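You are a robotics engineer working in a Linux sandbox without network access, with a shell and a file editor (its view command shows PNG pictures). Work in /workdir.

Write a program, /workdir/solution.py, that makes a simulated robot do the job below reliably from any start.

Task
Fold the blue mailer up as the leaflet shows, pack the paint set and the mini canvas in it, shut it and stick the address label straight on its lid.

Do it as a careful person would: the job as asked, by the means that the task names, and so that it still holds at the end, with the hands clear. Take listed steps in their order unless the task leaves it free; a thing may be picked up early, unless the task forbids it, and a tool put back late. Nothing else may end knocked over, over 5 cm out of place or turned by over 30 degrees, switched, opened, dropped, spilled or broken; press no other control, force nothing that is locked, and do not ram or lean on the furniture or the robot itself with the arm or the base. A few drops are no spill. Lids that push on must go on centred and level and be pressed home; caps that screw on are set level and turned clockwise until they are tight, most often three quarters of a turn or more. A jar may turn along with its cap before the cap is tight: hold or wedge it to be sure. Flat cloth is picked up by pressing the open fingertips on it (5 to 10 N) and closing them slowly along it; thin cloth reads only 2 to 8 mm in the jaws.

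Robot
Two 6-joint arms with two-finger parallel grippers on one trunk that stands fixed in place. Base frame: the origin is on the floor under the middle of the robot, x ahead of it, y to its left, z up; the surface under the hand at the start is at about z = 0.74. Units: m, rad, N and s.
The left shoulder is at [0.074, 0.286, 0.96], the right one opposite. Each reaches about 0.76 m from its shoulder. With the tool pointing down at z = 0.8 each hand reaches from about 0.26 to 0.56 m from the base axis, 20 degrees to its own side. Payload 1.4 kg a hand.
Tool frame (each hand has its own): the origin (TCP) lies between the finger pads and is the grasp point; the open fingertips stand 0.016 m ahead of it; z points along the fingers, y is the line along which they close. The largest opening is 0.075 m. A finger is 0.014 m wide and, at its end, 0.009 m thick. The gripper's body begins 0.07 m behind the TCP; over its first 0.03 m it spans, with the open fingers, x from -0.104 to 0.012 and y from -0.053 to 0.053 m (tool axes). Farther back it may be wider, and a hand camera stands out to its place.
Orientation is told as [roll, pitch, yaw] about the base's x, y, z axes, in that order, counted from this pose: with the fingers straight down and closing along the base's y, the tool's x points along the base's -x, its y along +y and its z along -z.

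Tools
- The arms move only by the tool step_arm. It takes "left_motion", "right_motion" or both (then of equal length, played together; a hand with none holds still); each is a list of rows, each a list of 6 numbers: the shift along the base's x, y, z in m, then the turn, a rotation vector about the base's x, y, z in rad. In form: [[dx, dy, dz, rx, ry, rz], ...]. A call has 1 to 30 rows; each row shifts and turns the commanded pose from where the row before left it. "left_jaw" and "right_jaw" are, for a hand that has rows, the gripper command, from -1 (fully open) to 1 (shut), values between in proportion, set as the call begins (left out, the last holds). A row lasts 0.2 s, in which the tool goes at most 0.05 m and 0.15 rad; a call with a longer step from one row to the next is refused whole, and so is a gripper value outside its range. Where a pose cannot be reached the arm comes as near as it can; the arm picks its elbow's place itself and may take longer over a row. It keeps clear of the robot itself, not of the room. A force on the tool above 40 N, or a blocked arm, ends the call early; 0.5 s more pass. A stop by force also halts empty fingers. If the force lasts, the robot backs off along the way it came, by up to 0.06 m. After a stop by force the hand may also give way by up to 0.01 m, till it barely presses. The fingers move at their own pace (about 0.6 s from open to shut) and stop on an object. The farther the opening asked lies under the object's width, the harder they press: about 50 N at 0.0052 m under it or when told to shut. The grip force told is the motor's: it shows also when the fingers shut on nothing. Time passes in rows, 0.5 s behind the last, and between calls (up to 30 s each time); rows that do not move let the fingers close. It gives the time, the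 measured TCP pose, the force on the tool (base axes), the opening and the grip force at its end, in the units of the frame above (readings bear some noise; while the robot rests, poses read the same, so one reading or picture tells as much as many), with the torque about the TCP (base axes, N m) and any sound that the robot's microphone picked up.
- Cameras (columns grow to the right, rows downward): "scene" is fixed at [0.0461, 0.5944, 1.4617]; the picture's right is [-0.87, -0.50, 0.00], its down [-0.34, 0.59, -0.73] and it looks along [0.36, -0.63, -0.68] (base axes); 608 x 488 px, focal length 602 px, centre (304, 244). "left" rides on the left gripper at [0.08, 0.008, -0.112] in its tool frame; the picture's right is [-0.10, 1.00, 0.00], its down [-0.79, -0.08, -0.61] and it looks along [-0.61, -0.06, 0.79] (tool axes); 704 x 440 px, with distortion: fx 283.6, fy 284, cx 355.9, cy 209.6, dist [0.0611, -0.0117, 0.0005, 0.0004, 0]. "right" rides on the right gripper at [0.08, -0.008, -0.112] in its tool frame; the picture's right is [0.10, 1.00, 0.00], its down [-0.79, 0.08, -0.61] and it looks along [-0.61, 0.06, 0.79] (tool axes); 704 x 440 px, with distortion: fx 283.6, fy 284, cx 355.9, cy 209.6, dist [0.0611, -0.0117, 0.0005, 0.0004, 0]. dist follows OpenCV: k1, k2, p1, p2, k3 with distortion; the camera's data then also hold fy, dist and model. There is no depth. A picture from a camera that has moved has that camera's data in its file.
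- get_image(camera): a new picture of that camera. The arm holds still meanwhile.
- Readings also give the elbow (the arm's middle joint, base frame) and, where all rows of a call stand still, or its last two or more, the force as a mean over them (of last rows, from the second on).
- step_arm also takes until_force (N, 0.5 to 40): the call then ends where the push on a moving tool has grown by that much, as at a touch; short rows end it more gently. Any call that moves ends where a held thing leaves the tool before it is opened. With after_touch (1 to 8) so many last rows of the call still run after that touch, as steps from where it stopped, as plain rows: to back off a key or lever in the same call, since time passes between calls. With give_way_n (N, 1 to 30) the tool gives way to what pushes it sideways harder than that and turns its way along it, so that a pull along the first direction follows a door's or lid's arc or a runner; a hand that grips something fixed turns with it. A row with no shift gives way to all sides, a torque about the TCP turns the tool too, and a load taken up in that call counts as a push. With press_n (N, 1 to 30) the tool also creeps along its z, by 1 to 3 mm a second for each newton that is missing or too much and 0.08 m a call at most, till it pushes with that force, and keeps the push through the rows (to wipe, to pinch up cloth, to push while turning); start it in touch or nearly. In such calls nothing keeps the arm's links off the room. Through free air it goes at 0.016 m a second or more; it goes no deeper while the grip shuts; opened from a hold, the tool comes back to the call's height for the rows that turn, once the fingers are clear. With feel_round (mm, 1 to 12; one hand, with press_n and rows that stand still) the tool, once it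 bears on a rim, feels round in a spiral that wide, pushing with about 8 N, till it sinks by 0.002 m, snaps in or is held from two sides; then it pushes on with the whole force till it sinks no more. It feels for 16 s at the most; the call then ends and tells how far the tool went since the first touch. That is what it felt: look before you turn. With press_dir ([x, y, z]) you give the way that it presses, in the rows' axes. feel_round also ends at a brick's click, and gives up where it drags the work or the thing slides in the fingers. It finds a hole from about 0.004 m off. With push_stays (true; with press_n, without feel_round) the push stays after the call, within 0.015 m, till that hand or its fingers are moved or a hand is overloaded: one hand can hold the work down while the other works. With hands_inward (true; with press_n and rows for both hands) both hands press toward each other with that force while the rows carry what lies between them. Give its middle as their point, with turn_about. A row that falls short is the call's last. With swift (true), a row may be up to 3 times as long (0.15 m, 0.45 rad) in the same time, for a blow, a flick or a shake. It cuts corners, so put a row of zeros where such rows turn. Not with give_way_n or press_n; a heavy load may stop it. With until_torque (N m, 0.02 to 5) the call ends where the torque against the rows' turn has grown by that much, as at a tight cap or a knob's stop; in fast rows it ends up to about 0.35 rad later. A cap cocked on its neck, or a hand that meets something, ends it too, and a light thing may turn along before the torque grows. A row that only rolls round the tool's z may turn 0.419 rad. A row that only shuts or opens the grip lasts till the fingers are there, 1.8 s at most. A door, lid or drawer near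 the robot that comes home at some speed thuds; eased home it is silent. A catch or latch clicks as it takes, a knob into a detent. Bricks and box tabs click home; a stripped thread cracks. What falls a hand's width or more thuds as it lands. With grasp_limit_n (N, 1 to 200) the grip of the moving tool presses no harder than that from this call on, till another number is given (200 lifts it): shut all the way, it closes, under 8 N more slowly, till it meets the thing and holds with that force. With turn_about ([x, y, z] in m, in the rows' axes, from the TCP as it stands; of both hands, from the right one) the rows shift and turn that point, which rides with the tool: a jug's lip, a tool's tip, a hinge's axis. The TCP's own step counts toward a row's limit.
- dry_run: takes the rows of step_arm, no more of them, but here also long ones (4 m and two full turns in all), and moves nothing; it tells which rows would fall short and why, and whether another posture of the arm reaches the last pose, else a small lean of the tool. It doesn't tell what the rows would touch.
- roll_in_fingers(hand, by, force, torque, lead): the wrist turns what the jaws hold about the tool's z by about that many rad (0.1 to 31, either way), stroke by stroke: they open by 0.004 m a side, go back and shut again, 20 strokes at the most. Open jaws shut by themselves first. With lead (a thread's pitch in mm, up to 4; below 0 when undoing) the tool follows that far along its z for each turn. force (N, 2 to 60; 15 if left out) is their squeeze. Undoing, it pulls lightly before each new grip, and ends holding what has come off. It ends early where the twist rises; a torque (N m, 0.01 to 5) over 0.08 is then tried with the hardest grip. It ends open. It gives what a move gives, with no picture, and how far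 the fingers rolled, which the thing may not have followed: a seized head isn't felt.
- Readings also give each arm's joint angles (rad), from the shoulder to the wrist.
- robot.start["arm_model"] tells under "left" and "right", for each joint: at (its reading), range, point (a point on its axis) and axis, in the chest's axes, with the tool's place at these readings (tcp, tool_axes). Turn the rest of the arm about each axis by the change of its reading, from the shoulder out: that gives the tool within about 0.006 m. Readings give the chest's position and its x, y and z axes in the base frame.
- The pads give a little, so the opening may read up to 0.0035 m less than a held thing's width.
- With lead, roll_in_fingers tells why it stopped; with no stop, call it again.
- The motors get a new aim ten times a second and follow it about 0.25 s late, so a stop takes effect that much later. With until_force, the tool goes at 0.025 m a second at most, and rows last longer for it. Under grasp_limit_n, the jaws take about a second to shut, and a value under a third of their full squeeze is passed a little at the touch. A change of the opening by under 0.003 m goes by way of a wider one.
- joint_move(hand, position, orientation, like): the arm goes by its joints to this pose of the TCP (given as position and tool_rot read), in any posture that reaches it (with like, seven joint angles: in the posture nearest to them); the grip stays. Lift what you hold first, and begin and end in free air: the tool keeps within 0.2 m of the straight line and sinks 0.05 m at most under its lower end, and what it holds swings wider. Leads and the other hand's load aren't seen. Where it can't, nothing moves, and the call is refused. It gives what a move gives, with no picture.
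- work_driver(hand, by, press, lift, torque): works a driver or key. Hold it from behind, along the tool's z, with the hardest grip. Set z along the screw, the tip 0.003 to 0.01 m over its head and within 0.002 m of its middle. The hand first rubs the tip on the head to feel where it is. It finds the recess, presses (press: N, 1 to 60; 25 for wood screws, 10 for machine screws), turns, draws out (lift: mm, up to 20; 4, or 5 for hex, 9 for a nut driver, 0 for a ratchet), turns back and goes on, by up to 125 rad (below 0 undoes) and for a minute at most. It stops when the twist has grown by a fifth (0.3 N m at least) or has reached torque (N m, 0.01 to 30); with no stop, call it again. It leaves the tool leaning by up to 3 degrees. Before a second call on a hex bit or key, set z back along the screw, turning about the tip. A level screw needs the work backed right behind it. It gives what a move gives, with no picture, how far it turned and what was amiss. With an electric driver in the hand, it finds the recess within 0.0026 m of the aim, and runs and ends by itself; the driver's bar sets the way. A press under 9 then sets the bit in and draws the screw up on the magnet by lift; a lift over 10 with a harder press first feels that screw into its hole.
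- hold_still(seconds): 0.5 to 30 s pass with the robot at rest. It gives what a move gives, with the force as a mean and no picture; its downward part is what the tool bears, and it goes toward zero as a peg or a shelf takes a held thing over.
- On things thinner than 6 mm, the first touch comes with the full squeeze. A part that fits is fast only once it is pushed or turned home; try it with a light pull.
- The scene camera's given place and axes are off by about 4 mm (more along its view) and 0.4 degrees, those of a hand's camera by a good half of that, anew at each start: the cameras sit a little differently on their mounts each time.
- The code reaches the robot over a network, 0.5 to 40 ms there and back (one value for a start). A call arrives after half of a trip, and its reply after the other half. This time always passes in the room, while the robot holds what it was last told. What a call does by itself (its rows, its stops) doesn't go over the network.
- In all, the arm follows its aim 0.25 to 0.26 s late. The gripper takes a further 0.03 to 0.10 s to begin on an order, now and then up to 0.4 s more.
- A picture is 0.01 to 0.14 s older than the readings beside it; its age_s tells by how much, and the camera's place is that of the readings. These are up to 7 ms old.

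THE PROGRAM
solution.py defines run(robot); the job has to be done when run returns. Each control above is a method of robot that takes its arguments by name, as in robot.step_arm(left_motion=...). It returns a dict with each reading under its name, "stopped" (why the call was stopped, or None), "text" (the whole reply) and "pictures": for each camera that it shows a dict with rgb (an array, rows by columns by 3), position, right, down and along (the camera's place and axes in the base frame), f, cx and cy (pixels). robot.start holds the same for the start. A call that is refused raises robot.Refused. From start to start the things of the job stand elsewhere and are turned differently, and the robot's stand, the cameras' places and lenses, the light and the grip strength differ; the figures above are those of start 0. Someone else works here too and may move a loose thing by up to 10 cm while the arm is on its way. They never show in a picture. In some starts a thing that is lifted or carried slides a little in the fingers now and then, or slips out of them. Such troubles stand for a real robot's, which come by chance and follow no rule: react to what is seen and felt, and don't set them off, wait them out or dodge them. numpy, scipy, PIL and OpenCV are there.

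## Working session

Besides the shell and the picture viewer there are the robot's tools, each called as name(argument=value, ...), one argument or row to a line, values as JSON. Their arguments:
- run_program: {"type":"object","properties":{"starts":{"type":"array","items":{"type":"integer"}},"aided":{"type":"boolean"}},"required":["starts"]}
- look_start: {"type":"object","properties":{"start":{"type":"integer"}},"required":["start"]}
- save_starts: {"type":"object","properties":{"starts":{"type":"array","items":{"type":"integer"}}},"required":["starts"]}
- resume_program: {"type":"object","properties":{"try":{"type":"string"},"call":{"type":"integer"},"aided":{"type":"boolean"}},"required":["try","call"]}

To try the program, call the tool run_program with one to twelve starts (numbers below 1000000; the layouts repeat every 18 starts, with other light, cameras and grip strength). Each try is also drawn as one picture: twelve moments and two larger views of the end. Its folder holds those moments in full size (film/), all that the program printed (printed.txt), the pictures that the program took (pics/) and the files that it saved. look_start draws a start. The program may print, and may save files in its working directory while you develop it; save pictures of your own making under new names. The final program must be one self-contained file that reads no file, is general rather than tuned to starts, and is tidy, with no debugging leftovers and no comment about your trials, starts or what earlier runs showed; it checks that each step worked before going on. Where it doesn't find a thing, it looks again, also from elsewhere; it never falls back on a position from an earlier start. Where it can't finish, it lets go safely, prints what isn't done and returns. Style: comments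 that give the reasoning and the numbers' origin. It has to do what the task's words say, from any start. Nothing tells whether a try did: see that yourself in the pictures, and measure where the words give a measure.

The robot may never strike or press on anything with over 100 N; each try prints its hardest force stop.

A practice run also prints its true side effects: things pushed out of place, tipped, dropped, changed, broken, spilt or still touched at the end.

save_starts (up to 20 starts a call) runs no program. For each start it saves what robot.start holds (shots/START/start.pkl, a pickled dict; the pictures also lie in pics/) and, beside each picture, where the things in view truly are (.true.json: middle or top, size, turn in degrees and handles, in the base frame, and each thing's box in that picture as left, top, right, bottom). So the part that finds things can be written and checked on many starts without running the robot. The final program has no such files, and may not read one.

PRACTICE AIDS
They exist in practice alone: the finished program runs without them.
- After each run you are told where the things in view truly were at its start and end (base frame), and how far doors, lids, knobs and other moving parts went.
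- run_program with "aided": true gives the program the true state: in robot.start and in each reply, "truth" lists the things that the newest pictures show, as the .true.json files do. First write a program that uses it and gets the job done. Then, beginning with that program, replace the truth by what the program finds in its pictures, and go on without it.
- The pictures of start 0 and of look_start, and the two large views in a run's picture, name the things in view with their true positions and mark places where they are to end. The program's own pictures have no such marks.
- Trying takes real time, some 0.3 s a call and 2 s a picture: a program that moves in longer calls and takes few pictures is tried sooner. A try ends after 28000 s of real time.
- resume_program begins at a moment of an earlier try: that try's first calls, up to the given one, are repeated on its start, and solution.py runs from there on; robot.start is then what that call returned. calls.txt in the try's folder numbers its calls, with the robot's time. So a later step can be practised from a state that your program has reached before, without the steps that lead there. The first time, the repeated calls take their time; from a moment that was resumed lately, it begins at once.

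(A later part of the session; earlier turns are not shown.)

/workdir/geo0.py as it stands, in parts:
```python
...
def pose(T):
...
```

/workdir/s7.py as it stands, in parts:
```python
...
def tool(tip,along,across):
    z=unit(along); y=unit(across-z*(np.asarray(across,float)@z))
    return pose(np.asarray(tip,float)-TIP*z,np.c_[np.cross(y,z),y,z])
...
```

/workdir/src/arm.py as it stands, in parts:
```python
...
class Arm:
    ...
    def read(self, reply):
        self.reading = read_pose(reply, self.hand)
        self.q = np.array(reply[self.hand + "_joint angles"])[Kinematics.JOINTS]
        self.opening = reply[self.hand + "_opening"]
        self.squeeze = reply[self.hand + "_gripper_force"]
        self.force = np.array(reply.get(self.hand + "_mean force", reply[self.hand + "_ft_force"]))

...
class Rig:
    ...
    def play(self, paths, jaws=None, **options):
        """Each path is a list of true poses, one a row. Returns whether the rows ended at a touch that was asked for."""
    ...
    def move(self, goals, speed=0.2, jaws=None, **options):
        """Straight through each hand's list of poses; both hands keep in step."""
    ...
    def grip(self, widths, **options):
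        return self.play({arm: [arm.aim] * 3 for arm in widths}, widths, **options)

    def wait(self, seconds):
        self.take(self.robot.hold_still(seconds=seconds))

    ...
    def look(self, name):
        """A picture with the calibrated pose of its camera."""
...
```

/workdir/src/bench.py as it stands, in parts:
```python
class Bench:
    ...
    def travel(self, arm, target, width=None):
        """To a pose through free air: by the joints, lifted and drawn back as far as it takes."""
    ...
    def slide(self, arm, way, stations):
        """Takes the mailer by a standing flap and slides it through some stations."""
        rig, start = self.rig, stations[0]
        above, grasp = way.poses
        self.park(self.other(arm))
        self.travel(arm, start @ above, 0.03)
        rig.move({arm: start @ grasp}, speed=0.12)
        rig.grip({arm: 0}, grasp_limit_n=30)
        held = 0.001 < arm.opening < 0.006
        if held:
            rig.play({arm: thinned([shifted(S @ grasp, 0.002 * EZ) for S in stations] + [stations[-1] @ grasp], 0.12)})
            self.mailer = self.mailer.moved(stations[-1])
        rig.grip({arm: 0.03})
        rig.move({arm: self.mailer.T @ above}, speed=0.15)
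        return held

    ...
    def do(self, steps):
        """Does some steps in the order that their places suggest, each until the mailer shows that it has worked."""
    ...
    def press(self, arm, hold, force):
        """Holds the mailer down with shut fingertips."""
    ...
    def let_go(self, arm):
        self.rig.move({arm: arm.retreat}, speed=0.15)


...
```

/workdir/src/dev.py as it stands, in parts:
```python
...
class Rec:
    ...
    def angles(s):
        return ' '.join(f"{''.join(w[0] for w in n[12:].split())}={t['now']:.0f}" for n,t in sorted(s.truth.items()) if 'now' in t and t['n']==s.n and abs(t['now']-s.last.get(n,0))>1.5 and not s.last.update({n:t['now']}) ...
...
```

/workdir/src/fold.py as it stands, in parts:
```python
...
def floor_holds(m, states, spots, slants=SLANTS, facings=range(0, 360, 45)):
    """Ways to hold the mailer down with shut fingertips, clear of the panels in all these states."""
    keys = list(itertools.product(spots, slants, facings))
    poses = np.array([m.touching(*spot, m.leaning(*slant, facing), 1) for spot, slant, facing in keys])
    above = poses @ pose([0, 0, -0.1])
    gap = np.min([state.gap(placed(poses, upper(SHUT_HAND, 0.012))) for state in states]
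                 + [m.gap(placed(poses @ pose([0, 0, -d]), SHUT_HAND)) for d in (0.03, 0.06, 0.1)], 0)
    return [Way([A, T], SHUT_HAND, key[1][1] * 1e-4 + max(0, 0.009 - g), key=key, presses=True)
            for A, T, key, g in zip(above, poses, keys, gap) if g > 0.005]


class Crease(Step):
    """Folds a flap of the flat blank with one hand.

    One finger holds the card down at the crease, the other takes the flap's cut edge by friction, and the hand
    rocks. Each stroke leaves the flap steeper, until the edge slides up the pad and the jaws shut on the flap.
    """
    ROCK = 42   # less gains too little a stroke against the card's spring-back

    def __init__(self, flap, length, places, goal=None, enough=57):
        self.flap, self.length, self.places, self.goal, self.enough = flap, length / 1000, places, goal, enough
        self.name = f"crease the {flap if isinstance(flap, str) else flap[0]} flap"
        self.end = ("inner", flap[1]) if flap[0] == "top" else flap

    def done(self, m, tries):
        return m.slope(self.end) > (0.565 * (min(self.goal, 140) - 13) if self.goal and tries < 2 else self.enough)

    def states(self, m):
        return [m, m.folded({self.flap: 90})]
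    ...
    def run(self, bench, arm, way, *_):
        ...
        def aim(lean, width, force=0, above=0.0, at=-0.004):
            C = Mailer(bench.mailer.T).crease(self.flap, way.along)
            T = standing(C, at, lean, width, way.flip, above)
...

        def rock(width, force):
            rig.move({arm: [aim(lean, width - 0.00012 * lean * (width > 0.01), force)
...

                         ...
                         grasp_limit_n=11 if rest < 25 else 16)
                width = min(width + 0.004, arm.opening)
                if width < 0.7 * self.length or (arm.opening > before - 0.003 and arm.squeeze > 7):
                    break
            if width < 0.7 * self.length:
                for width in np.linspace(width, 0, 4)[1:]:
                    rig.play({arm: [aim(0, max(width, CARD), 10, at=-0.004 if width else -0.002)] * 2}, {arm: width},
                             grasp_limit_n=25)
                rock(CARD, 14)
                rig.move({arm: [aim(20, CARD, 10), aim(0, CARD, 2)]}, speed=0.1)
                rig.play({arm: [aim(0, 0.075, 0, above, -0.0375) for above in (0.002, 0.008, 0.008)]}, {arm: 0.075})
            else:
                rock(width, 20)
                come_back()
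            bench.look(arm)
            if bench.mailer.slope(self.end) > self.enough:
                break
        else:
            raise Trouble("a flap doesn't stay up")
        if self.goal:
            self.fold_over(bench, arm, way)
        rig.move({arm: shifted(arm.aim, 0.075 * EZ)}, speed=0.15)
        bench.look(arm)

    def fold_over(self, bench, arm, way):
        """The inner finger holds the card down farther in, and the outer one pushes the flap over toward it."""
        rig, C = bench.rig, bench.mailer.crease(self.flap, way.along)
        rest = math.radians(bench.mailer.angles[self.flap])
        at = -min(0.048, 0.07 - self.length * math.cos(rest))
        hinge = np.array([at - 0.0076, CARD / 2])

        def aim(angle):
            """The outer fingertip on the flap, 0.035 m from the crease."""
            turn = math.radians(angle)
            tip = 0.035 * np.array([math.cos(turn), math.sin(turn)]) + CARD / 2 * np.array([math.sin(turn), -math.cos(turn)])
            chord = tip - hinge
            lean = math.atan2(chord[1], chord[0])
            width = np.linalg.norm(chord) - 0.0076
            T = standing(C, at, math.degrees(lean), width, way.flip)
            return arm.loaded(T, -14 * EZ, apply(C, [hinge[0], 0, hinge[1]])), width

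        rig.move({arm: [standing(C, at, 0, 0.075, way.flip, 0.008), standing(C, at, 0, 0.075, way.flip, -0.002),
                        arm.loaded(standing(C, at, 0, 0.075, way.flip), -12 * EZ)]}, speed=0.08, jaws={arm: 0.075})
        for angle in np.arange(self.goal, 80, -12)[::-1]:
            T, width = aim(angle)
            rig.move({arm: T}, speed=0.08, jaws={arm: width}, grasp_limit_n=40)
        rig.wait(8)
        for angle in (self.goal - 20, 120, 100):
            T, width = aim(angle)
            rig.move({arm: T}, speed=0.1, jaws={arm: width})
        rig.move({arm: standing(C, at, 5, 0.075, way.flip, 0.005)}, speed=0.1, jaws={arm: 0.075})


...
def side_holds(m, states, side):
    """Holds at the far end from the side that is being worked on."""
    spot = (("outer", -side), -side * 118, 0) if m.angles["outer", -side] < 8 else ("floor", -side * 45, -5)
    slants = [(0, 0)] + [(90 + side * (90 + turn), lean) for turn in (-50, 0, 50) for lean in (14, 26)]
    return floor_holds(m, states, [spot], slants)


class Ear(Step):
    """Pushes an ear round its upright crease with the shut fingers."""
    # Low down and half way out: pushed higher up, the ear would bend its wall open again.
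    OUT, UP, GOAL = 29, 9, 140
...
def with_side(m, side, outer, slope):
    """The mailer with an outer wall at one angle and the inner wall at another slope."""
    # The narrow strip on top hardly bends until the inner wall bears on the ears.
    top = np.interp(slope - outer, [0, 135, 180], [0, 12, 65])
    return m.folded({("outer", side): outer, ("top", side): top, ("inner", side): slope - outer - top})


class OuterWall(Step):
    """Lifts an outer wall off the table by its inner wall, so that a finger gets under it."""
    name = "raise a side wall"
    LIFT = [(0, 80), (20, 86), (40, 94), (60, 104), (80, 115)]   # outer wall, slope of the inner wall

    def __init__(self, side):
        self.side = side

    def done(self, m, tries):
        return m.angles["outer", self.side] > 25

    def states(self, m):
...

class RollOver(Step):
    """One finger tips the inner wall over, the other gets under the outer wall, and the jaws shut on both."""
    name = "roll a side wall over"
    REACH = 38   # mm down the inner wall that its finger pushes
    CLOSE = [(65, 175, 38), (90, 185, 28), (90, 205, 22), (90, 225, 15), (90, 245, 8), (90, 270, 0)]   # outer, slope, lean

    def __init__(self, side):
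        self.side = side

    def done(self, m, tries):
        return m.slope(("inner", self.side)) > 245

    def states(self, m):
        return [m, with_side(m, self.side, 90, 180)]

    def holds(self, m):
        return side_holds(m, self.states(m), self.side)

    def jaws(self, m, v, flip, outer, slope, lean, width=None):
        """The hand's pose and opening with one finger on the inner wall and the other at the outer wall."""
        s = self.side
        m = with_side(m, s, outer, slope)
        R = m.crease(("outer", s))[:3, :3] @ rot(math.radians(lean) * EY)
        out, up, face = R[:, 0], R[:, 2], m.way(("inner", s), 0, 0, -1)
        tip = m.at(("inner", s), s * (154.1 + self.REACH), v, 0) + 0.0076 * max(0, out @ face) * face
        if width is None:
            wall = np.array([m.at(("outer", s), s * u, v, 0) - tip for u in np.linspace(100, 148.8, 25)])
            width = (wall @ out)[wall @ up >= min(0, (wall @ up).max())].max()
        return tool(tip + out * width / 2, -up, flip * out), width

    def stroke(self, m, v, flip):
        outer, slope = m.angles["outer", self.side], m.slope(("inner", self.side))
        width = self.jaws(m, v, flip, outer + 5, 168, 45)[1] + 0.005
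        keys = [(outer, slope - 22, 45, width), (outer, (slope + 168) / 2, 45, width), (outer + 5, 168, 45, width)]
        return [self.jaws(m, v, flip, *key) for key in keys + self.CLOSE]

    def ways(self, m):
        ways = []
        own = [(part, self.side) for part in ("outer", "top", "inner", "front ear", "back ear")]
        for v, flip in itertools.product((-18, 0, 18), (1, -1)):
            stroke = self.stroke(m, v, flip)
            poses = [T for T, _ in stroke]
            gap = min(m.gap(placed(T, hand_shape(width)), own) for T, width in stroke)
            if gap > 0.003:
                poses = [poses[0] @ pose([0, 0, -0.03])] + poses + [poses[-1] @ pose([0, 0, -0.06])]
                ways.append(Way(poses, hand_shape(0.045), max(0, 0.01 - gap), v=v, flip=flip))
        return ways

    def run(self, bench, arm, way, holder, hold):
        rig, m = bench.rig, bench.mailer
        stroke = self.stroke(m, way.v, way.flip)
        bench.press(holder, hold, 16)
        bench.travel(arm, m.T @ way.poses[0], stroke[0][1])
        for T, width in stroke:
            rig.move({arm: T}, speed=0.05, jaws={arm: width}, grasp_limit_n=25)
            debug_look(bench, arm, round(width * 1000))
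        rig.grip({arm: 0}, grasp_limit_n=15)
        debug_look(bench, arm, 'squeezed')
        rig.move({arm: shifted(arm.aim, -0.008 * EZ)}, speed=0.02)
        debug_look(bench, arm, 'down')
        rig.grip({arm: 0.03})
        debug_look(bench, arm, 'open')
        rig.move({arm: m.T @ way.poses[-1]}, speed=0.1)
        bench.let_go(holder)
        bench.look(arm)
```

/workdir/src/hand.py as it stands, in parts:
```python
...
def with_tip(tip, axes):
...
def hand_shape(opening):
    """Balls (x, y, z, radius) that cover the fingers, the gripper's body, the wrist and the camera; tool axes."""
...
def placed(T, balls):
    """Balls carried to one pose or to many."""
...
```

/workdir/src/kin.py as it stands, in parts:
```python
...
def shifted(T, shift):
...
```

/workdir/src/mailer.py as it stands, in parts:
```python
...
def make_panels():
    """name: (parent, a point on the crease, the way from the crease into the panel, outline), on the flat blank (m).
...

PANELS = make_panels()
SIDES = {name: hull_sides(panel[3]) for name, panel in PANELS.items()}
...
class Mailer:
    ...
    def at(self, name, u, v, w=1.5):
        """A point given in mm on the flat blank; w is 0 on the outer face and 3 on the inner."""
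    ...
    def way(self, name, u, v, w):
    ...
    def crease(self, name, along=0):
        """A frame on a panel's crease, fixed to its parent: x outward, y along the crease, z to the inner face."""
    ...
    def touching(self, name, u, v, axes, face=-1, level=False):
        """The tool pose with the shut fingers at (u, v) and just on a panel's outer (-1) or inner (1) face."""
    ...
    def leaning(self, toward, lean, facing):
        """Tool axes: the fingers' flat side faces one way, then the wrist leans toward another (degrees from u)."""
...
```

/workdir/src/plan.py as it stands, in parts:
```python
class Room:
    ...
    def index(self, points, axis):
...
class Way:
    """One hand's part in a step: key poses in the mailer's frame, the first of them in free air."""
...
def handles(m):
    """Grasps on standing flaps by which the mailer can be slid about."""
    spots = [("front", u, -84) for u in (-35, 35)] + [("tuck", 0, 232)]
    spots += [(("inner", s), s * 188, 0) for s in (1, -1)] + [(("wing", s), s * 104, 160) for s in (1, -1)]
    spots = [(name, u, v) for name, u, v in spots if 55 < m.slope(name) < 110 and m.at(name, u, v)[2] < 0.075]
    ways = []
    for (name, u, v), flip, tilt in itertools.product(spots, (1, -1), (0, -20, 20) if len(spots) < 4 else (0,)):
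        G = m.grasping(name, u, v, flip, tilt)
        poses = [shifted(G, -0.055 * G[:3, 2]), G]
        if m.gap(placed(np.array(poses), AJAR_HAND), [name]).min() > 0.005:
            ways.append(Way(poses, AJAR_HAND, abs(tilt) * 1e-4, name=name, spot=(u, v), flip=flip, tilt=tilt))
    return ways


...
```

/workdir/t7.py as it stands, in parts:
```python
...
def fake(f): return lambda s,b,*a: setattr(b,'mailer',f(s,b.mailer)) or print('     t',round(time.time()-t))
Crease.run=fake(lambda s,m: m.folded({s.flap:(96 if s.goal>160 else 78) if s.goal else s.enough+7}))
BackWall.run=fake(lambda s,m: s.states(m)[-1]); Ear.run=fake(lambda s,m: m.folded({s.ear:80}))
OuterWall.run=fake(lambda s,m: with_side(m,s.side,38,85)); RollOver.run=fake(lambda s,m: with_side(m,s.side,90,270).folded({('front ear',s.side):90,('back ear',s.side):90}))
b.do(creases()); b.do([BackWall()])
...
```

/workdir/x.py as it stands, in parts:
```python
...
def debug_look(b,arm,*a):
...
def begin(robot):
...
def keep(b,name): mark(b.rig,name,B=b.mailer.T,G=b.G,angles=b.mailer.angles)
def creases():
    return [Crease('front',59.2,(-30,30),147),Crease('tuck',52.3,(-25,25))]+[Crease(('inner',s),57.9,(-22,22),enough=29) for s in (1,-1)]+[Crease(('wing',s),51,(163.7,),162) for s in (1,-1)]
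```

run_program(
  starts=[0,1,2,3,4,5],
  aided=true,
)

```text
start 0: the program ran to its end; ended at 64 s after 11 calls; force stops 0; side effects: none; picture: runs/067_start0/film.png
truly, at the start (base frame, m): blue mailer middle [0.345, -0.013, 0.742], turned -101.0 degrees; paint set middle [0.382, -0.266, 0.751], turned 119.0 degrees; blue mailer inside top [0.349, -0.014, 0.743], turned -101.0 degrees; mini canvas middle [0.498, -0.33, 0.748], turned 44.0 degrees; address label middle [0.452, 0.339, 0.815], turned -77.0 degrees; blue mailer left front ear middle [0.289, 0.106, 0.742], turned to -0.0 degrees (shut 90.0, open 0.0); blue mailer front wall middle [0.268, 0.002, 0.742], turned to -0.0 degrees (shut 90.0, open 0.0); blue mailer right wall top middle [0.316, -0.161, 0.742], turned to -0.0 degrees (shut 90.0, open 0.0); blue mailer right inner wall middle [0.31, -0.192, 0.742], turned to -0.0 degrees (shut 90.0, open 0.0); blue mailer left outer wall middle [0.367, 0.103, 0.742], turned to -0.0 degrees (shut 90.0, open 0.0); blue mailer right outer wall middle [0.322, -0.129, 0.742], turned to 0.0 degrees (shut 90.0, open 0.0); blue mailer right front ear middle [0.249, -0.102, 0.742], turned to -0.0 degrees (shut 90.0, open 0.0); blue mailer left wall top middle [0.374, 0.135, 0.742], turned to -0.0 degrees (shut 90.0, open 0.0); blue mailer right back ear middle [0.4, -0.132, 0.741], turned to 0.0 degrees (shut 90.0, open 0.0); blue mailer left inner wall middle [0.38, 0.167, 0.742], turned to -0.0 degrees (shut 90.0, open 0.0); blue mailer left back ear middle [0.441, 0.077, 0.741], turned to 0.0 degrees (shut 90.0, open 0.0)
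truly, at the end (base frame, m): blue mailer middle [0.345, -0.013, 0.742], turned -101.0 degrees; paint set middle [0.382, -0.266, 0.751], turned 119.0 degrees; blue mailer inside top [0.349, -0.014, 0.743], turned -101.0 degrees; mini canvas middle [0.498, -0.33, 0.748], turned 44.0 degrees; address label middle [0.452, 0.339, 0.815], turned -77.0 degrees; blue mailer left front ear middle [0.289, 0.106, 0.742], turned to -0.0 degrees (shut 90.0, open 0.0); blue mailer front wall middle [0.268, 0.002, 0.742], turned to -0.0 degrees (shut 90.0, open 0.0); blue mailer right wall top middle [0.316, -0.161, 0.742], turned to -0.0 degrees (shut 90.0, open 0.0); blue mailer right inner wall middle [0.31, -0.192, 0.742], turned to -0.0 degrees (shut 90.0, open 0.0); blue mailer left outer wall middle [0.367, 0.103, 0.742], turned to -0.0 degrees (shut 90.0, open 0.0); blue mailer right outer wall middle [0.322, -0.129, 0.742], turned to 0.0 degrees (shut 90.0, open 0.0); blue mailer right front ear middle [0.249, -0.102, 0.742], turned to -0.0 degrees (shut 90.0, open 0.0); blue mailer left wall top middle [0.374, 0.135, 0.742], turned to -0.0 degrees (shut 90.0, open 0.0); blue mailer right back ear middle [0.4, -0.132, 0.741], turned to 0.0 degrees (shut 90.0, open 0.0); blue mailer left inner wall middle [0.38, 0.167, 0.742], turned to -0.0 degrees (shut 90.0, open 0.0); blue mailer left back ear middle [0.441, 0.077, 0.741], turned to 0.0 degrees (shut 90.0, open 0.0)
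truly, parts that move: blue mailer left front ear turns from 90 (shut) to 0 (open) degrees: -0 at the start, -0 to -0 on the way, -0 at the end; blue mailer front wall turns from 90 (shut) to 0 (open) degrees: -0 at the start, -0 to -0 on the way, -0 at the end; blue mailer right wall top turns from 90 (shut) to 0 (open) degrees: -0 at the start, -0 to -0 on the way, -0 at the end; blue mailer right inner wall turns from 90 (shut) to 0 (open) degrees: -0 at the start, -0 to -0 on the way, -0 at the end; blue mailer left outer wall turns from 90 (shut) to 0 (open) degrees: -0 at the start, -0 to -0 on the way, -0 at the end; blue mailer right outer wall turns from 90 (shut) to 0 (open) degrees: 0 at the start, 0 to 0 on the way, 0 at the end; blue mailer right front ear turns from 90 (shut) to 0 (open) degrees: -0 at the start, -0 to -0 on the way, -0 at the end; blue mailer left wall top turns from 90 (shut) to 0 (open) degrees: -0 at the start, -0 to -0 on the way, -0 at the end

start 1: the program ran to its end; ended at 64 s after 11 calls; force stops 0; side effects: none; picture: runs/067_start1/film.png
truly, at the start (base frame, m): blue mailer middle [0.409, -0.075, 0.742], turned -122.0 degrees; paint set middle [0.563, -0.297, 0.751], turned 105.0 degrees; blue mailer inside top [0.412, -0.078, 0.743], turned -122.0 degrees; mini canvas middle [0.362, -0.344, 0.748], turned -175.0 degrees; address label middle [0.458, 0.213, 0.815], turned -119.0 degrees; blue mailer right inner wall middle [0.311, -0.23, 0.742], turned to -0.0 degrees (shut 90.0, open 0.0); blue mailer right wall top middle [0.328, -0.203, 0.742], turned to -0.0 degrees (shut 90.0, open 0.0); blue mailer right outer wall middle [0.346, -0.175, 0.741], turned to 0.0 degrees (shut 90.0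, open 0.0); blue mailer right back ear middle [0.417, -0.206, 0.741], turned to 0.0 degrees (shut 90.0, open 0.0); blue mailer right front ear middle [0.287, -0.124, 0.741], turned to 0.0 degrees (shut 90.0, open 0.0); blue mailer front wall middle [0.343, -0.033, 0.741], turned to 0.0 degrees (shut 90.0, open 0.0); blue mailer left front ear middle [0.401, 0.056, 0.742], turned to -0.0 degrees (shut 90.0, open 0.0); blue mailer right lid wing middle [0.487, -0.242, 0.741], turned to 0.0 degrees (shut 90.0, open 0.0); blue mailer back wall middle [0.475, -0.118, 0.742], turned to 0.0 degrees (shut 90.0, open 0.0); blue mailer left outer wall middle [0.472, 0.024, 0.742], turned to -0.0 degrees (shut 90.0, open 0.0); blue mailer left wall top middle [0.49, 0.052, 0.742], turned to -0.0 degrees (shut 90.0, open 0.0)
truly, at the end (base frame, m): blue mailer middle [0.409, -0.075, 0.742], turned -122.0 degrees; paint set middle [0.563, -0.297, 0.751], turned 105.0 degrees; blue mailer inside top [0.412, -0.078, 0.743], turned -122.0 degrees; mini canvas middle [0.362, -0.344, 0.748], turned -175.0 degrees; address label middle [0.458, 0.213, 0.815], turned -119.0 degrees; blue mailer right inner wall middle [0.311, -0.23, 0.742], turned to -0.0 degrees (shut 90.0, open 0.0); blue mailer right wall top middle [0.328, -0.203, 0.742], turned to -0.0 degrees (shut 90.0, open 0.0); blue mailer right outer wall middle [0.346, -0.175, 0.741], turned to 0.0 degrees (shut 90.0, open 0.0); blue mailer right back ear middle [0.417, -0.206, 0.741], turned to 0.0 degrees (shut 90.0, open 0.0); blue mailer right front ear middle [0.287, -0.124, 0.741], turned to 0.0 degrees (shut 90.0, open 0.0); blue mailer front wall middle [0.343, -0.033, 0.741], turned to 0.0 degrees (shut 90.0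, open 0.0); blue mailer left front ear middle [0.401, 0.056, 0.742], turned to -0.0 degrees (shut 90.0, open 0.0); blue mailer right lid wing middle [0.487, -0.242, 0.741], turned to 0.0 degrees (shut 90.0, open 0.0); blue mailer back wall middle [0.475, -0.118, 0.742], turned to 0.0 degrees (shut 90.0, open 0.0); blue mailer left outer wall middle [0.472, 0.024, 0.742], turned to -0.0 degrees (shut 90.0, open 0.0); blue mailer left wall top middle [0.49, 0.052, 0.742], turned to -0.0 degrees (shut 90.0, open 0.0)
truly, parts that move: blue mailer right inner wall turns from 90 (shut) to 0 (open) degrees: -0 at the start, -0 to -0 on the way, -0 at the end; blue mailer right wall top turns from 90 (shut) to 0 (open) degrees: -0 at the start, -0 to -0 on the way, -0 at the end; blue mailer right outer wall turns from 90 (shut) to 0 (open) degrees: 0 at the start, 0 to 0 on the way, 0 at the end; blue mailer right back ear turns from 90 (shut) to 0 (open) degrees: 0 at the start, 0 to 0 on the way, 0 at the end; blue mailer right front ear turns from 90 (shut) to 0 (open) degrees: 0 at the start, 0 to 0 on the way, 0 at the end; blue mailer front wall turns from 90 (shut) to 0 (open) degrees: 0 at the start, 0 to 0 on the way, 0 at the end; blue mailer left front ear turns from 90 (shut) to 0 (open) degrees: -0 at the start, -0 to -0 on the way, -0 at the end; blue mailer right lid wing turns from 90 (shut) to 0 (open) degrees: 0 at the start, 0 to 0 on the way, 0 at the end

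start 2: the program ran to its end; ended at 64 s after 11 calls; force stops 0; side effects: none; picture: runs/067_start2/film.png
truly, at the start (base frame, m): blue mailer middle [0.362, -0.122, 0.742], turned -110.0 degrees; paint set middle [0.399, -0.403, 0.749], turned 56.0 degrees; blue mailer inside top [0.365, -0.123, 0.743], turned -110.0 degrees; mini canvas middle [0.26, -0.441, 0.748], turned -75.0 degrees; address label middle [0.471, 0.217, 0.815], turned -59.0 degrees; blue mailer right inner wall middle [0.298, -0.293, 0.742], turned to -0.0 degrees (shut 90.0, open 0.0); blue mailer left front ear middle [0.326, 0.004, 0.742], turned to -0.0 degrees (shut 90.0, open 0.0); blue mailer right wall top middle [0.309, -0.263, 0.742], turned to -0.0 degrees (shut 90.0, open 0.0); blue mailer front wall middle [0.288, -0.095, 0.742], turned to -0.0 degrees (shut 90.0, open 0.0); blue mailer right outer wall middle [0.32, -0.233, 0.742], turned to -0.0 degrees (shut 90.0, open 0.0); blue mailer right back ear middle [0.397, -0.248, 0.742], turned to -0.0 degrees (shut 90.0, open 0.0); blue mailer left outer wall middle [0.403, -0.011, 0.742], turned to -0.0 degrees (shut 90.0, open 0.0); blue mailer right front ear middle [0.252, -0.195, 0.742], turned to -0.0 degrees (shut 90.0, open 0.0); blue mailer left wall top middle [0.414, 0.019, 0.742], turned to -0.0 degrees (shut 90.0, open 0.0); blue mailer left inner wall middle [0.425, 0.049, 0.742], turned to -0.0 degrees (shut 90.0, open 0.0); easel cheek middle [0.331, -0.558, 0.827], turned -90.0 degrees
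truly, at the end (base frame, m): blue mailer middle [0.362, -0.122, 0.742], turned -110.0 degrees; paint set middle [0.399, -0.403, 0.749], turned 56.0 degrees; blue mailer inside top [0.365, -0.123, 0.743], turned -110.0 degrees; mini canvas middle [0.26, -0.441, 0.748], turned -75.0 degrees; address label middle [0.471, 0.217, 0.815], turned -59.0 degrees; blue mailer right inner wall middle [0.298, -0.293, 0.742], turned to -0.0 degrees (shut 90.0, open 0.0); blue mailer left front ear middle [0.326, 0.004, 0.742], turned to -0.0 degrees (shut 90.0, open 0.0); blue mailer right wall top middle [0.309, -0.263, 0.742], turned to -0.0 degrees (shut 90.0, open 0.0); blue mailer front wall middle [0.288, -0.095, 0.742], turned to -0.0 degrees (shut 90.0, open 0.0); blue mailer right outer wall middle [0.32, -0.233, 0.742], turned to -0.0 degrees (shut 90.0, open 0.0); blue mailer right back ear middle [0.397, -0.248, 0.742], turned to -0.0 degrees (shut 90.0, open 0.0); blue mailer left outer wall middle [0.403, -0.011, 0.742], turned to -0.0 degrees (shut 90.0, open 0.0); blue mailer right front ear middle [0.252, -0.195, 0.742], turned to -0.0 degrees (shut 90.0, open 0.0); blue mailer left wall top middle [0.414, 0.019, 0.742], turned to -0.0 degrees (shut 90.0, open 0.0); blue mailer left inner wall middle [0.425, 0.049, 0.742], turned to -0.0 degrees (shut 90.0, open 0.0); easel cheek middle [0.331, -0.558, 0.827], turned -90.0 degrees
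truly, parts that move: blue mailer right inner wall turns from 90 (shut) to 0 (open) degrees: -0 at the start, -0 to -0 on the way, -0 at the end; blue mailer left front ear turns from 90 (shut) to 0 (open) degrees: -0 at the start, -0 to -0 on the way, -0 at the end; blue mailer right wall top turns from 90 (shut) to 0 (open) degrees: -0 at the start, -0 to -0 on the way, -0 at the end; blue mailer front wall turns from 90 (shut) to 0 (open) degrees: -0 at the start, -0 to -0 on the way, -0 at the end; blue mailer right outer wall turns from 90 (shut) to 0 (open) degrees: -0 at the start, -0 to -0 on the way, -0 at the end; blue mailer right back ear turns from 90 (shut) to 0 (open) degrees: -0 at the start, -0 to -0 on the way, -0 at the end; blue mailer left outer wall turns from 90 (shut) to 0 (open) degrees: -0 at the start, -0 to -0 on the way, -0 at the end; blue mailer right front ear turns from 90 (shut) to 0 (open) degrees: -0 at the start, -0 to -0 on the way, -0 at the end

start 3: the program ran to its end; ended at 64 s after 11 calls; force stops 0; side effects: none; picture: runs/067_start3/film.png
truly, at the start (base frame, m): blue mailer middle [0.438, -0.005, 0.742], turned 53.0 degrees; paint set middle [0.485, -0.377, 0.749], turned -128.0 degrees; blue mailer inside top [0.435, -0.002, 0.743], turned 53.0 degrees; mini canvas middle [0.346, -0.29, 0.748], turned 64.0 degrees; address label middle [0.406, 0.266, 0.815], turned -107.0 degrees; blue mailer left inner wall middle [0.327, -0.15, 0.742], turned to -0.0 degrees (shut 90.0, open 0.0); blue mailer left wall top middle [0.347, -0.125, 0.742], turned to -0.0 degrees (shut 90.0, open 0.0); blue mailer left outer wall middle [0.366, -0.099, 0.742], turned to -0.0 degrees (shut 90.0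, open 0.0); blue mailer left front ear middle [0.435, -0.136, 0.742], turned to -0.0 degrees (shut 90.0, open 0.0); blue mailer tuck flap middle [0.255, 0.133, 0.742], turned to 0.0 degrees (shut 90.0, open 0.0); blue mailer lid middle [0.314, 0.089, 0.742], turned to -0.0 degrees (shut 90.0, open 0.0); blue mailer left lid wing middle [0.255, 0.011, 0.742], turned to -0.0 degrees (shut 90.0, open 0.0); blue mailer left back ear middle [0.312, -0.043, 0.742], turned to -0.0 degrees (shut 90.0, open 0.0); blue mailer back wall middle [0.375, 0.043, 0.742], turned to -0.0 degrees (shut 90.0, open 0.0); blue mailer right lid wing middle [0.373, 0.168, 0.742], turned to -0.0 degrees (shut 90.0, open 0.0); blue mailer right back ear middle [0.44, 0.126, 0.742], turned to -0.0 degrees (shut 90.0, open 0.0)
truly, at the end (base frame, m): blue mailer middle [0.438, -0.005, 0.742], turned 53.0 degrees; paint set middle [0.485, -0.377, 0.749], turned -128.0 degrees; blue mailer inside top [0.435, -0.002, 0.743], turned 53.0 degrees; mini canvas middle [0.346, -0.29, 0.748], turned 64.0 degrees; address label middle [0.406, 0.266, 0.815], turned -107.0 degrees; blue mailer left inner wall middle [0.327, -0.15, 0.742], turned to -0.0 degrees (shut 90.0, open 0.0); blue mailer left wall top middle [0.347, -0.125, 0.742], turned to -0.0 degrees (shut 90.0, open 0.0); blue mailer left outer wall middle [0.366, -0.099, 0.742], turned to -0.0 degrees (shut 90.0, open 0.0); blue mailer left front ear middle [0.435, -0.136, 0.742], turned to -0.0 degrees (shut 90.0, open 0.0); blue mailer tuck flap middle [0.255, 0.133, 0.742], turned to 0.0 degrees (shut 90.0, open 0.0); blue mailer lid middle [0.314, 0.089, 0.742], turned to -0.0 degrees (shut 90.0, open 0.0); blue mailer left lid wing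 middle [0.255, 0.011, 0.742], turned to -0.0 degrees (shut 90.0, open 0.0); blue mailer left back ear middle [0.312, -0.043, 0.742], turned to -0.0 degrees (shut 90.0, open 0.0); blue mailer back wall middle [0.375, 0.043, 0.742], turned to -0.0 degrees (shut 90.0, open 0.0); blue mailer right lid wing middle [0.373, 0.168, 0.742], turned to -0.0 degrees (shut 90.0, open 0.0); blue mailer right back ear middle [0.44, 0.126, 0.742], turned to -0.0 degrees (shut 90.0, open 0.0)
truly, parts that move: blue mailer left inner wall turns from 90 (shut) to 0 (open) degrees: -0 at the start, -0 to -0 on the way, -0 at the end; blue mailer left wall top turns from 90 (shut) to 0 (open) degrees: -0 at the start, -0 to -0 on the way, -0 at the end; blue mailer left outer wall turns from 90 (shut) to 0 (open) degrees: -0 at the start, -0 to -0 on the way, -0 at the end; blue mailer left front ear turns from 90 (shut) to 0 (open) degrees: -0 at the start, -0 to -0 on the way, -0 at the end; blue mailer tuck flap turns from 90 (shut) to 0 (open) degrees: 0 at the start, 0 to 0 on the way, 0 at the end; blue mailer lid turns from 90 (shut) to 0 (open) degrees: -0 at the start, -0 to -0 on the way, -0 at the end; blue mailer left lid wing turns from 90 (shut) to 0 (open) degrees: -0 at the start, -0 to -0 on the way, -0 at the end; blue mailer left back ear turns from 90 (shut) to 0 (open) degrees: -0 at the start, -0 to -0 on the way, -0 at the end

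start 4: the program ran to its end; ended at 64 s after 11 calls; force stops 0; side effects: none; picture: runs/067_start4/film.png
truly, at the start (base frame, m): blue mailer middle [0.295, -0.082, 0.741], turned -79.0 degrees; paint set middle [0.488, -0.398, 0.749], turned -180.0 degrees; blue mailer inside top [0.298, -0.081, 0.743], turned -79.0 degrees; mini canvas middle [0.471, -0.295, 0.748], turned 128.0 degrees; address label middle [0.465, 0.283, 0.815], turned -108.0 degrees; blue mailer left outer wall middle [0.273, 0.034, 0.741], turned to -0.0 degrees (shut 90.0, open 0.0); blue mailer left wall top middle [0.267, 0.066, 0.741], turned to -0.0 degrees (shut 90.0, open 0.0); blue mailer left inner wall middle [0.261, 0.098, 0.741], turned to -0.0 degrees (shut 90.0, open 0.0); blue mailer left back ear middle [0.351, 0.037, 0.741], turned to 0.0 degrees (shut 90.0, open 0.0); blue mailer left front ear middle [0.199, 0.009, 0.741], turned to -0.0 degrees (shut 90.0, open 0.0); easel cheek middle [0.331, -0.508, 0.827], turned -90.0 degrees; easel cheek middle [0.331, -0.55, 0.827], turned -90.0 degrees; blue mailer back wall middle [0.372, -0.068, 0.741], turned to -0.0 degrees (shut 90.0, open 0.0); blue mailer front wall middle [0.218, -0.096, 0.741], turned to 0.0 degrees (shut 90.0, open 0.0); blue mailer left lid wing middle [0.429, 0.043, 0.741], turned to 0.0 degrees (shut 90.0, open 0.0); cross bar middle [0.33, -0.592, 0.764], turned 0.0 degrees
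truly, at the end (base frame, m): blue mailer middle [0.295, -0.082, 0.741], turned -79.0 degrees; paint set middle [0.488, -0.398, 0.749], turned -180.0 degrees; blue mailer inside top [0.298, -0.081, 0.743], turned -79.0 degrees; mini canvas middle [0.471, -0.295, 0.748], turned 128.0 degrees; address label middle [0.465, 0.283, 0.815], turned -108.0 degrees; blue mailer left outer wall middle [0.273, 0.034, 0.741], turned to -0.0 degrees (shut 90.0, open 0.0); blue mailer left wall top middle [0.267, 0.066, 0.741], turned to -0.0 degrees (shut 90.0, open 0.0); blue mailer left inner wall middle [0.261, 0.098, 0.741], turned to -0.0 degrees (shut 90.0, open 0.0); blue mailer left back ear middle [0.351, 0.037, 0.741], turned to 0.0 degrees (shut 90.0, open 0.0); blue mailer left front ear middle [0.199, 0.009, 0.741], turned to -0.0 degrees (shut 90.0, open 0.0); easel cheek middle [0.331, -0.508, 0.827], turned -90.0 degrees; easel cheek middle [0.331, -0.55, 0.827], turned -90.0 degrees; blue mailer back wall middle [0.372, -0.068, 0.741], turned to -0.0 degrees (shut 90.0, open 0.0); blue mailer front wall middle [0.218, -0.096, 0.741], turned to 0.0 degrees (shut 90.0, open 0.0); blue mailer left lid wing middle [0.429, 0.043, 0.741], turned to 0.0 degrees (shut 90.0, open 0.0); cross bar middle [0.33, -0.592, 0.764], turned 0.0 degrees
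truly, parts that move: blue mailer left outer wall turns from 90 (shut) to 0 (open) degrees: -0 at the start, -0 to -0 on the way, -0 at the end; blue mailer left wall top turns from 90 (shut) to 0 (open) degrees: -0 at the start, -0 to -0 on the way, -0 at the end; blue mailer left inner wall turns from 90 (shut) to 0 (open) degrees: -0 at the start, -0 to -0 on the way, -0 at the end; blue mailer left back ear turns from 90 (shut) to 0 (open) degrees: 0 at the start, 0 to 0 on the way, 0 at the end; blue mailer left front ear turns from 90 (shut) to 0 (open) degrees: -0 at the start, -0 to -0 on the way, -0 at the end; blue mailer back wall turns from 90 (shut) to 0 (open) degrees: -0 at the start, -0 to -0 on the way, -0 at the end; blue mailer front wall turns from 90 (shut) to 0 (open) degrees: 0 at the start, 0 to 0 on the way, 0 at the end; blue mailer left lid wing turns from 90 (shut) to 0 (open) degrees: 0 at the start, 0 to 0 on the way, 0 at the end

start 5: the program ran to its end; ended at 64 s after 11 calls; force stops 0; side effects: none; picture: runs/067_start5/film.png
truly, at the start (base frame, m): blue mailer middle [0.421, 0.09, 0.741], turned -123.0 degrees; paint set middle [0.453, -0.285, 0.749], turned 134.0 degrees; blue mailer inside top [0.425, 0.088, 0.743], turned -123.0 degrees; mini canvas middle [0.441, -0.152, 0.748], turned 21.0 degrees; address label middle [0.399, 0.395, 0.815], turned -87.0 degrees; blue mailer right inner wall middle [0.322, -0.063, 0.741], turned to -0.0 degrees (shut 90.0, open 0.0); blue mailer right wall top middle [0.34, -0.036, 0.741], turned to -0.0 degrees (shut 90.0, open 0.0); blue mailer right outer wall middle [0.358, -0.009, 0.741], turned to -0.0 degrees (shut 90.0, open 0.0); blue mailer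 right back ear middle [0.429, -0.041, 0.741], turned to 0.0 degrees (shut 90.0, open 0.0); blue mailer right front ear middle [0.299, 0.043, 0.741], turned to -0.0 degrees (shut 90.0, open 0.0); blue mailer right lid wing middle [0.499, -0.076, 0.741], turned to 0.0 degrees (shut 90.0, open 0.0); blue mailer front wall middle [0.356, 0.133, 0.741], turned to 0.0 degrees (shut 90.0, open 0.0); blue mailer left front ear middle [0.414, 0.221, 0.741], turned to -0.0 degrees (shut 90.0, open 0.0); blue mailer back wall middle [0.488, 0.048, 0.741], turned to -0.0 degrees (shut 90.0, open 0.0); blue mailer lid middle [0.552, 0.006, 0.741], turned to -0.0 degrees (shut 90.0, open 0.0); blue mailer left outer wall middle [0.485, 0.19, 0.741], turned to -0.0 degrees (shut 90.0, open 0.0)
truly, at the end (base frame, m): blue mailer middle [0.421, 0.09, 0.741], turned -123.0 degrees; paint set middle [0.453, -0.285, 0.749], turned 134.0 degrees; blue mailer inside top [0.425, 0.088, 0.743], turned -123.0 degrees; mini canvas middle [0.441, -0.152, 0.748], turned 21.0 degrees; address label middle [0.399, 0.395, 0.815], turned -87.0 degrees; blue mailer right inner wall middle [0.322, -0.063, 0.741], turned to -0.0 degrees (shut 90.0, open 0.0); blue mailer right wall top middle [0.34, -0.036, 0.741], turned to -0.0 degrees (shut 90.0, open 0.0); blue mailer right outer wall middle [0.358, -0.009, 0.741], turned to -0.0 degrees (shut 90.0, open 0.0); blue mailer right back ear middle [0.429, -0.041, 0.741], turned to 0.0 degrees (shut 90.0, open 0.0); blue mailer right front ear middle [0.299, 0.043, 0.741], turned to -0.0 degrees (shut 90.0, open 0.0); blue mailer right lid wing middle [0.499, -0.076, 0.741], turned to 0.0 degrees (shut 90.0, open 0.0); blue mailer front wall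 middle [0.356, 0.133, 0.741], turned to 0.0 degrees (shut 90.0, open 0.0); blue mailer left front ear middle [0.414, 0.221, 0.741], turned to -0.0 degrees (shut 90.0, open 0.0); blue mailer back wall middle [0.488, 0.048, 0.741], turned to -0.0 degrees (shut 90.0, open 0.0); blue mailer lid middle [0.552, 0.006, 0.741], turned to -0.0 degrees (shut 90.0, open 0.0); blue mailer left outer wall middle [0.485, 0.19, 0.741], turned to -0.0 degrees (shut 90.0, open 0.0)
truly, parts that move: blue mailer right inner wall turns from 90 (shut) to 0 (open) degrees: -0 at the start, -0 to -0 on the way, -0 at the end; blue mailer right wall top turns from 90 (shut) to 0 (open) degrees: -0 at the start, -0 to -0 on the way, -0 at the end; blue mailer right outer wall turns from 90 (shut) to 0 (open) degrees: -0 at the start, -0 to -0 on the way, -0 at the end; blue mailer right back ear turns from 90 (shut) to 0 (open) degrees: 0 at the start, 0 to 0 on the way, 0 at the end; blue mailer right front ear turns from 90 (shut) to 0 (open) degrees: -0 at the start, -0 to -0 on the way, -0 at the end; blue mailer right lid wing turns from 90 (shut) to 0 (open) degrees: 0 at the start, 0 to 0 on the way, 0 at the end; blue mailer front wall turns from 90 (shut) to 0 (open) degrees: 0 at the start, 0 to 0 on the way, 0 at the end; blue mailer left front ear turns from 90 (shut) to 0 (open) degrees: -0 at the start, -0 to -0 on the way, -0 at the end
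```

```bash
cd /workdir; for d in $(ls runs | tail -6); do echo $d $(cat runs/$d/out.txt); done
```

```text
067_start0 379.3 395.2 398.9 411.0 2271
067_start1 378.4 394.3 397.8 409.3 2255
067_start2 398.0 413.6 417.2 428.5 2287
067_start3 378.6 393.8 397.9 409.4 2260
067_start4 378.7 394.6 398.3 409.8 2263
067_start5 396.9 412.6 416.4 427.7 2279
```

```bash
cd /workdir; python3 - <<'E'
import re
s=open('src/fold.py').read()
s=s.replace('''    # The narrow strip on top hardly bends until the inner wall bears on the ears.
    top = np.interp(slope - outer, [0, 135, 180], [0, 12, 65])
''','''    # The two creases beside the narrow strip on top share the bend.
    top = (slope - outer) / 2
''')
s=s.replace("LIFT = [(0, 80), (20, 86), (40, 94), (60, 104), (80, 115)]","LIFT = [(0, 80), (20, 88), (40, 98), (60, 110), (82, 122)]")
s=s.replace('''    spot = (("outer", -side), -side * 118, 0) if m.angles["outer", -side] < 8 else ("floor", -side * 45, -5)
    slants = [(0, 0)] + [(90 + side * (90 + turn), lean) for turn in (-50, 0, 50) for lean in (14, 26)]
    return floor_holds(m, states, [spot], slants)
''','''    slants = [(0, 0)] + [(90 + side * (90 + turn), lean) for turn in (-50, 0, 50) for lean in (14, 26)]
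    if m.angles["outer", -side] < 8:
        return floor_holds(m, states, [(("outer", -side), -side * 118, 0)], slants)
    if locked(m, -side):
        return wall_holds(m, states, -side, (-15, 15), slants)
    return floor_holds(m, states, [("floor", -side * 45, -5)], slants)
''')
s=s.replace('''    keys = list(itertools.product(spots, slants, facings))
    poses = np.array([m.touching(*spot, m.leaning(*slant, facing), 1) for spot, slant, facing in keys])
    above = poses @ pose([0, 0, -0.1])
''','''    keys = list(itertools.product(spots, slants, facings))
    return clear_holds(m, states, keys, [m.touching(*spot, m.leaning(*slant, facing), 1) for spot, slant, facing in keys], 0.1)


def wall_holds(m, states, side, places, slants, facings=range(0, 360, 45)):
    """The same on top of a locked side wall."""
    keys = list(itertools.product(places, slants, facings))
    return clear_holds(m, states, keys, [standing_on(m.at("floor", side * 85, v, HEIGHT), m.leaning(*slant, facing))
                                         for v, slant, facing in keys], 0.04)


def standing_on(point, axes):
    """The tool pose with the lowest part of the shut fingertips on a point."""
    corners = (FINGER_EDGES[:4] - TIP * EZ) @ axes.T
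    weights = np.exp(-corners[:, 2] / 0.001)
    return with_tip(point - np.r_[weights @ corners[:, :2] / weights.sum(), corners[:, 2].min()], axes)


def locked(m, side):
    return m.slope(("inner", side)) > 250


def clear_holds(m, states, keys, poses, approach):
    poses = np.array(poses)
    above = poses @ pose([0, 0, -approach])
''')
s=s.replace("for d in (0.03, 0.06, 0.1)], 0)","for d in np.linspace(0.3, 1, 3) * approach], 0)")
a=s.index('class RollOver')
s=s[:a]+'''class RollOver(Step):
    """One finger tips the inner wall over, the other gets under the outer wall, and the jaws shut on both."""
    name = "roll a side wall over"
    REACH = 40   # mm down the inner wall that its finger pushes
    # Outer wall, slope of the inner wall, the wrist's lean outward.
    CLOSE = [(54, 152, 45), (80, 165, 40), (90, 185, 28), (90, 205, 22), (90, 225, 15), (90, 245, 8), (90, 270, 0)]

    def __init__(self, side):
        self.side = side

    def done(self, m, tries):
        return locked(m, self.side)

    def states(self, m):
        return [m, with_side(m, self.side, 90, 180)]

    def holds(self, m):
        return side_holds(m, self.states(m), self.side)

    def jaws(self, m, v, flip, tilt, outer, slope, lean, width=None):
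        """The hand's pose and opening with one finger on the inner wall and the other at the outer wall."""
        s = self.side
        m = with_side(m, s, outer, slope)
        R = m.crease(("outer", s))[:3, :3] @ rot(math.radians(lean) * EY)
        out, up, face = R[:, 0], R[:, 2], m.way(("inner", s), 0, 0, -1)
        tip = m.at(("inner", s), s * (154.1 + self.REACH), v, 0) + 0.0076 * max(0, out @ face) * face
        if width is None:
            wall = np.array([m.at(("outer", s), s * u, v, 0) - tip for u in np.linspace(100, 148.8, 25)])
            width = (wall @ out)[wall @ up >= min(0, (wall @ up).max())].max()
        return tool(tip + out * width / 2, -rot(math.radians(tilt) * out) @ up, flip * out), width

    def stroke(self, m, *how):
        outer, slope = m.angles["outer", self.side], m.slope(("inner", self.side))
        width = self.jaws(m, *how, outer + 8, 135, 45)[1] + 0.005
        keys = [(outer, min(slope, 135) - 22, 45, width), (outer + 8, 135, 45, width)]
        return [self.jaws(m, *how, *key) for key in keys + [key for key in self.CLOSE if key[0] > outer + 8]]

    def ways(self, m):
        ways = []
        own = [(part, self.side) for part in ("outer", "top", "inner", "front ear", "back ear")]
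        for how in itertools.product((-18, 0, 18), (1, -1), (0, -15, 15)):
            stroke = self.stroke(m, *how)
            poses = [T for T, _ in stroke]
            gap = min(m.gap(placed(T, hand_shape(width)), own) for T, width in stroke)
            if gap > 0.003:
                poses = [poses[0] @ pose([0, 0, -0.03])] + poses + [poses[-1] @ pose([0, 0, -0.06])]
                ways.append(Way(poses, hand_shape(0.045), max(0, 0.008 - gap) + 1e-4 * abs(how[2]), how=how))
        return ways

    def run(self, bench, arm, way, holder, hold):
        rig, m = bench.rig, bench.mailer
        stroke = self.stroke(m, *way.how)
        bench.press(holder, hold, 16)
        bench.travel(arm, m.T @ way.poses[0], stroke[0][1])
        for T, width in stroke[:-1]:
            rig.move({arm: T}, speed=0.08, jaws={arm: width}, grasp_limit_n=25)
        self.lock(bench, arm, stroke[-1][0])
        rig.grip({arm: 0.03})
        rig.move({arm: m.T @ way.poses[-1]}, speed=0.1)
        bench.let_go(holder)
        bench.look(arm)
'''
s=s.replace('''                rock(CARD, 14)
''','''                rock(CARD, 14)
                if self.flap == ("top", -1):
                    debug_look(bench, arm, 'rock1')
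                    rig.move({arm: [aim(20, CARD, 10), aim(0, CARD, 14)]}, speed=0.1)
                    rig.play({arm: [aim(0, CARD, 20, at=-0.002)] * 6}, {arm: 0}, grasp_limit_n=200)
                    debug_look(bench, arm, 'shut')
                    rock(CARD, 20)
                    debug_look(bench, arm, 'rock2')
''')
s=s.replace("        rig.wait(8)\n        for angle in (self.goal - 20","        rig.wait(30 if self.flap == 'front' else 8)\n        for angle in (self.goal - 20")
s=s.replace("        rig.wait(8)\n        rig.move({arm: [self.on_lid","        rig.wait(30)\n        rig.move({arm: [self.on_lid")
open('src/fold.py','w').write(s)
s=open('src/mailer.py').read()
s=s.replace("PANELS = make_panels()","HEIGHT = 62   # mm, of the side walls\nPANELS = make_panels()")
open('src/mailer.py','w').write(s)
s=open('src/bench.py').read()
s=s.replace("shifted(S @ grasp, 0.002 * EZ) for S in stations","shifted(S @ grasp, 0.006 * EZ) for S in stations")
open('src/bench.py','w').write(s)
s=open('src/plan.py').read()
s=s.replace('''    spots = [(name, u, v) for name, u, v in spots if 55 < m.slope(name) < 110 and m.at(name, u, v)[2] < 0.075]
''','''    spots = [(name, u, v) for name, u, v in spots if 55 < m.slope(name) < 110 and m.at(name, u, v)[2] < 0.075]
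''')
open('src/plan.py','w').write(s)
s=open('x.py').read()
s=s.replace("Crease(('inner',s),57.9,(-22,22),enough=29)","Crease(('top',s),64.7,(-22,22))")
open('x.py','w').write(s)
E
cat > e43.py <<'E'
def main(robot):
    b,rig,L,R=begin(robot)
    b.do(creases()); keep(b,'b')
E
cat t7.py | tail -8; sed -i "s/m.folded({s.flap:(96 if s.goal>160 else 78) if s.goal else s.enough+7})/m.folded({s.flap:(96 if s.goal>160 else 78) if s.goal else s.enough+7} if s.end==s.flap else {s.flap:37,s.end:37})/; s/with_side(m,s.side,38,85)/with_side(m,s.side,30,95)/" t7.py; time python3 t7.py
```

```text
OuterWall.run=fake(lambda s,m: with_side(m,s.side,38,85)); RollOver.run=fake(lambda s,m: with_side(m,s.side,90,270).folded({('front ear',s.side):90,('back ear',s.side):90}))
b.do(creases()); b.do([BackWall()])
m=b.mailer.moved(np.eye(4))
for s in [Ear(w,s) for w in ('front','back') for s in (1,-1)]: print(s.ear,len(s.ways(m)),len(s.holds(m)))
b.do([Ear(w,s) for w in ('front','back') for s in (1,-1)])
for side in (1,-1):
    for s in (OuterWall(side),RollOver(side)):
        m=b.mailer.moved(np.eye(4)); print(s.name,len(s.ways(m)),len(s.holds(m))); b.do([s])
1.3316965103149414
-- crease the front flap right {'cost': 0.0, 'along': 30, 'flip': -1} None
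     t 1
-- crease the wing flap left {'cost': 0.0, 'along': 163.7, 'flip': 1} None
     t 2
-- crease the tuck flap right {'cost': 0.0, 'along': -25, 'flip': 1} None
     t 2
-- crease the top flap right {'cost': 0.0, 'along': 22, 'flip': -1} None
     t 2
station [ 0.33 -0.  ] -143 [22. 22.] 49.343
  slide right ('wing', 1) 20
-- crease the top flap left {'cost': 0.0, 'along': -22, 'flip': 1} None
     t 3
-- crease the wing flap right {'cost': 0.0, 'along': 163.7, 'flip': -1} None
     t 3
-- fold the back wall right {'cost': 0.002, 'u': 25, 'flip': 1, 'tilt': -20} (('floor', 0, -14), (-143.13010235415598, 25.0), 180)
     t 3
('front ear', 1) 10 14
('front ear', -1) 10 14
('back ear', 1) 0 14
('back ear', -1) 0 14
-- turn a front ear in left {'cost': 0, 'slant': (0, 12), 'facing': 330} ((('outer', 1), 118, 0), (50, 14), 45)
     t 7
station [ 0.36 -0.02] -90 [   25.61 -1000.   -1000.  ] 33.546
  slide right front 8
-- turn a front ear in right {'cost': 0, 'slant': (180, 12), 'facing': 210} ((('outer', -1), -118, 0), (230, 14), 225)
     t 12Traceback (most recent call last):
  File "/workdir/t7.py", line 12, in <module>
    b.do([Ear(w,s) for w in ('front','back') for s in (1,-1)])
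    ~~~~^^^^^^^^^^^^^^^^^^^^^^^^^^^^^^^^^^^^^^^^^^^^^^^^^^^^^^
  File "<string>", line 1217, in do
  File "<string>", line 1197, in arrange
Trouble: there is no room to turn a back ear in

real	0m14.057s
user	0m13.706s
sys	0m0.388s
```

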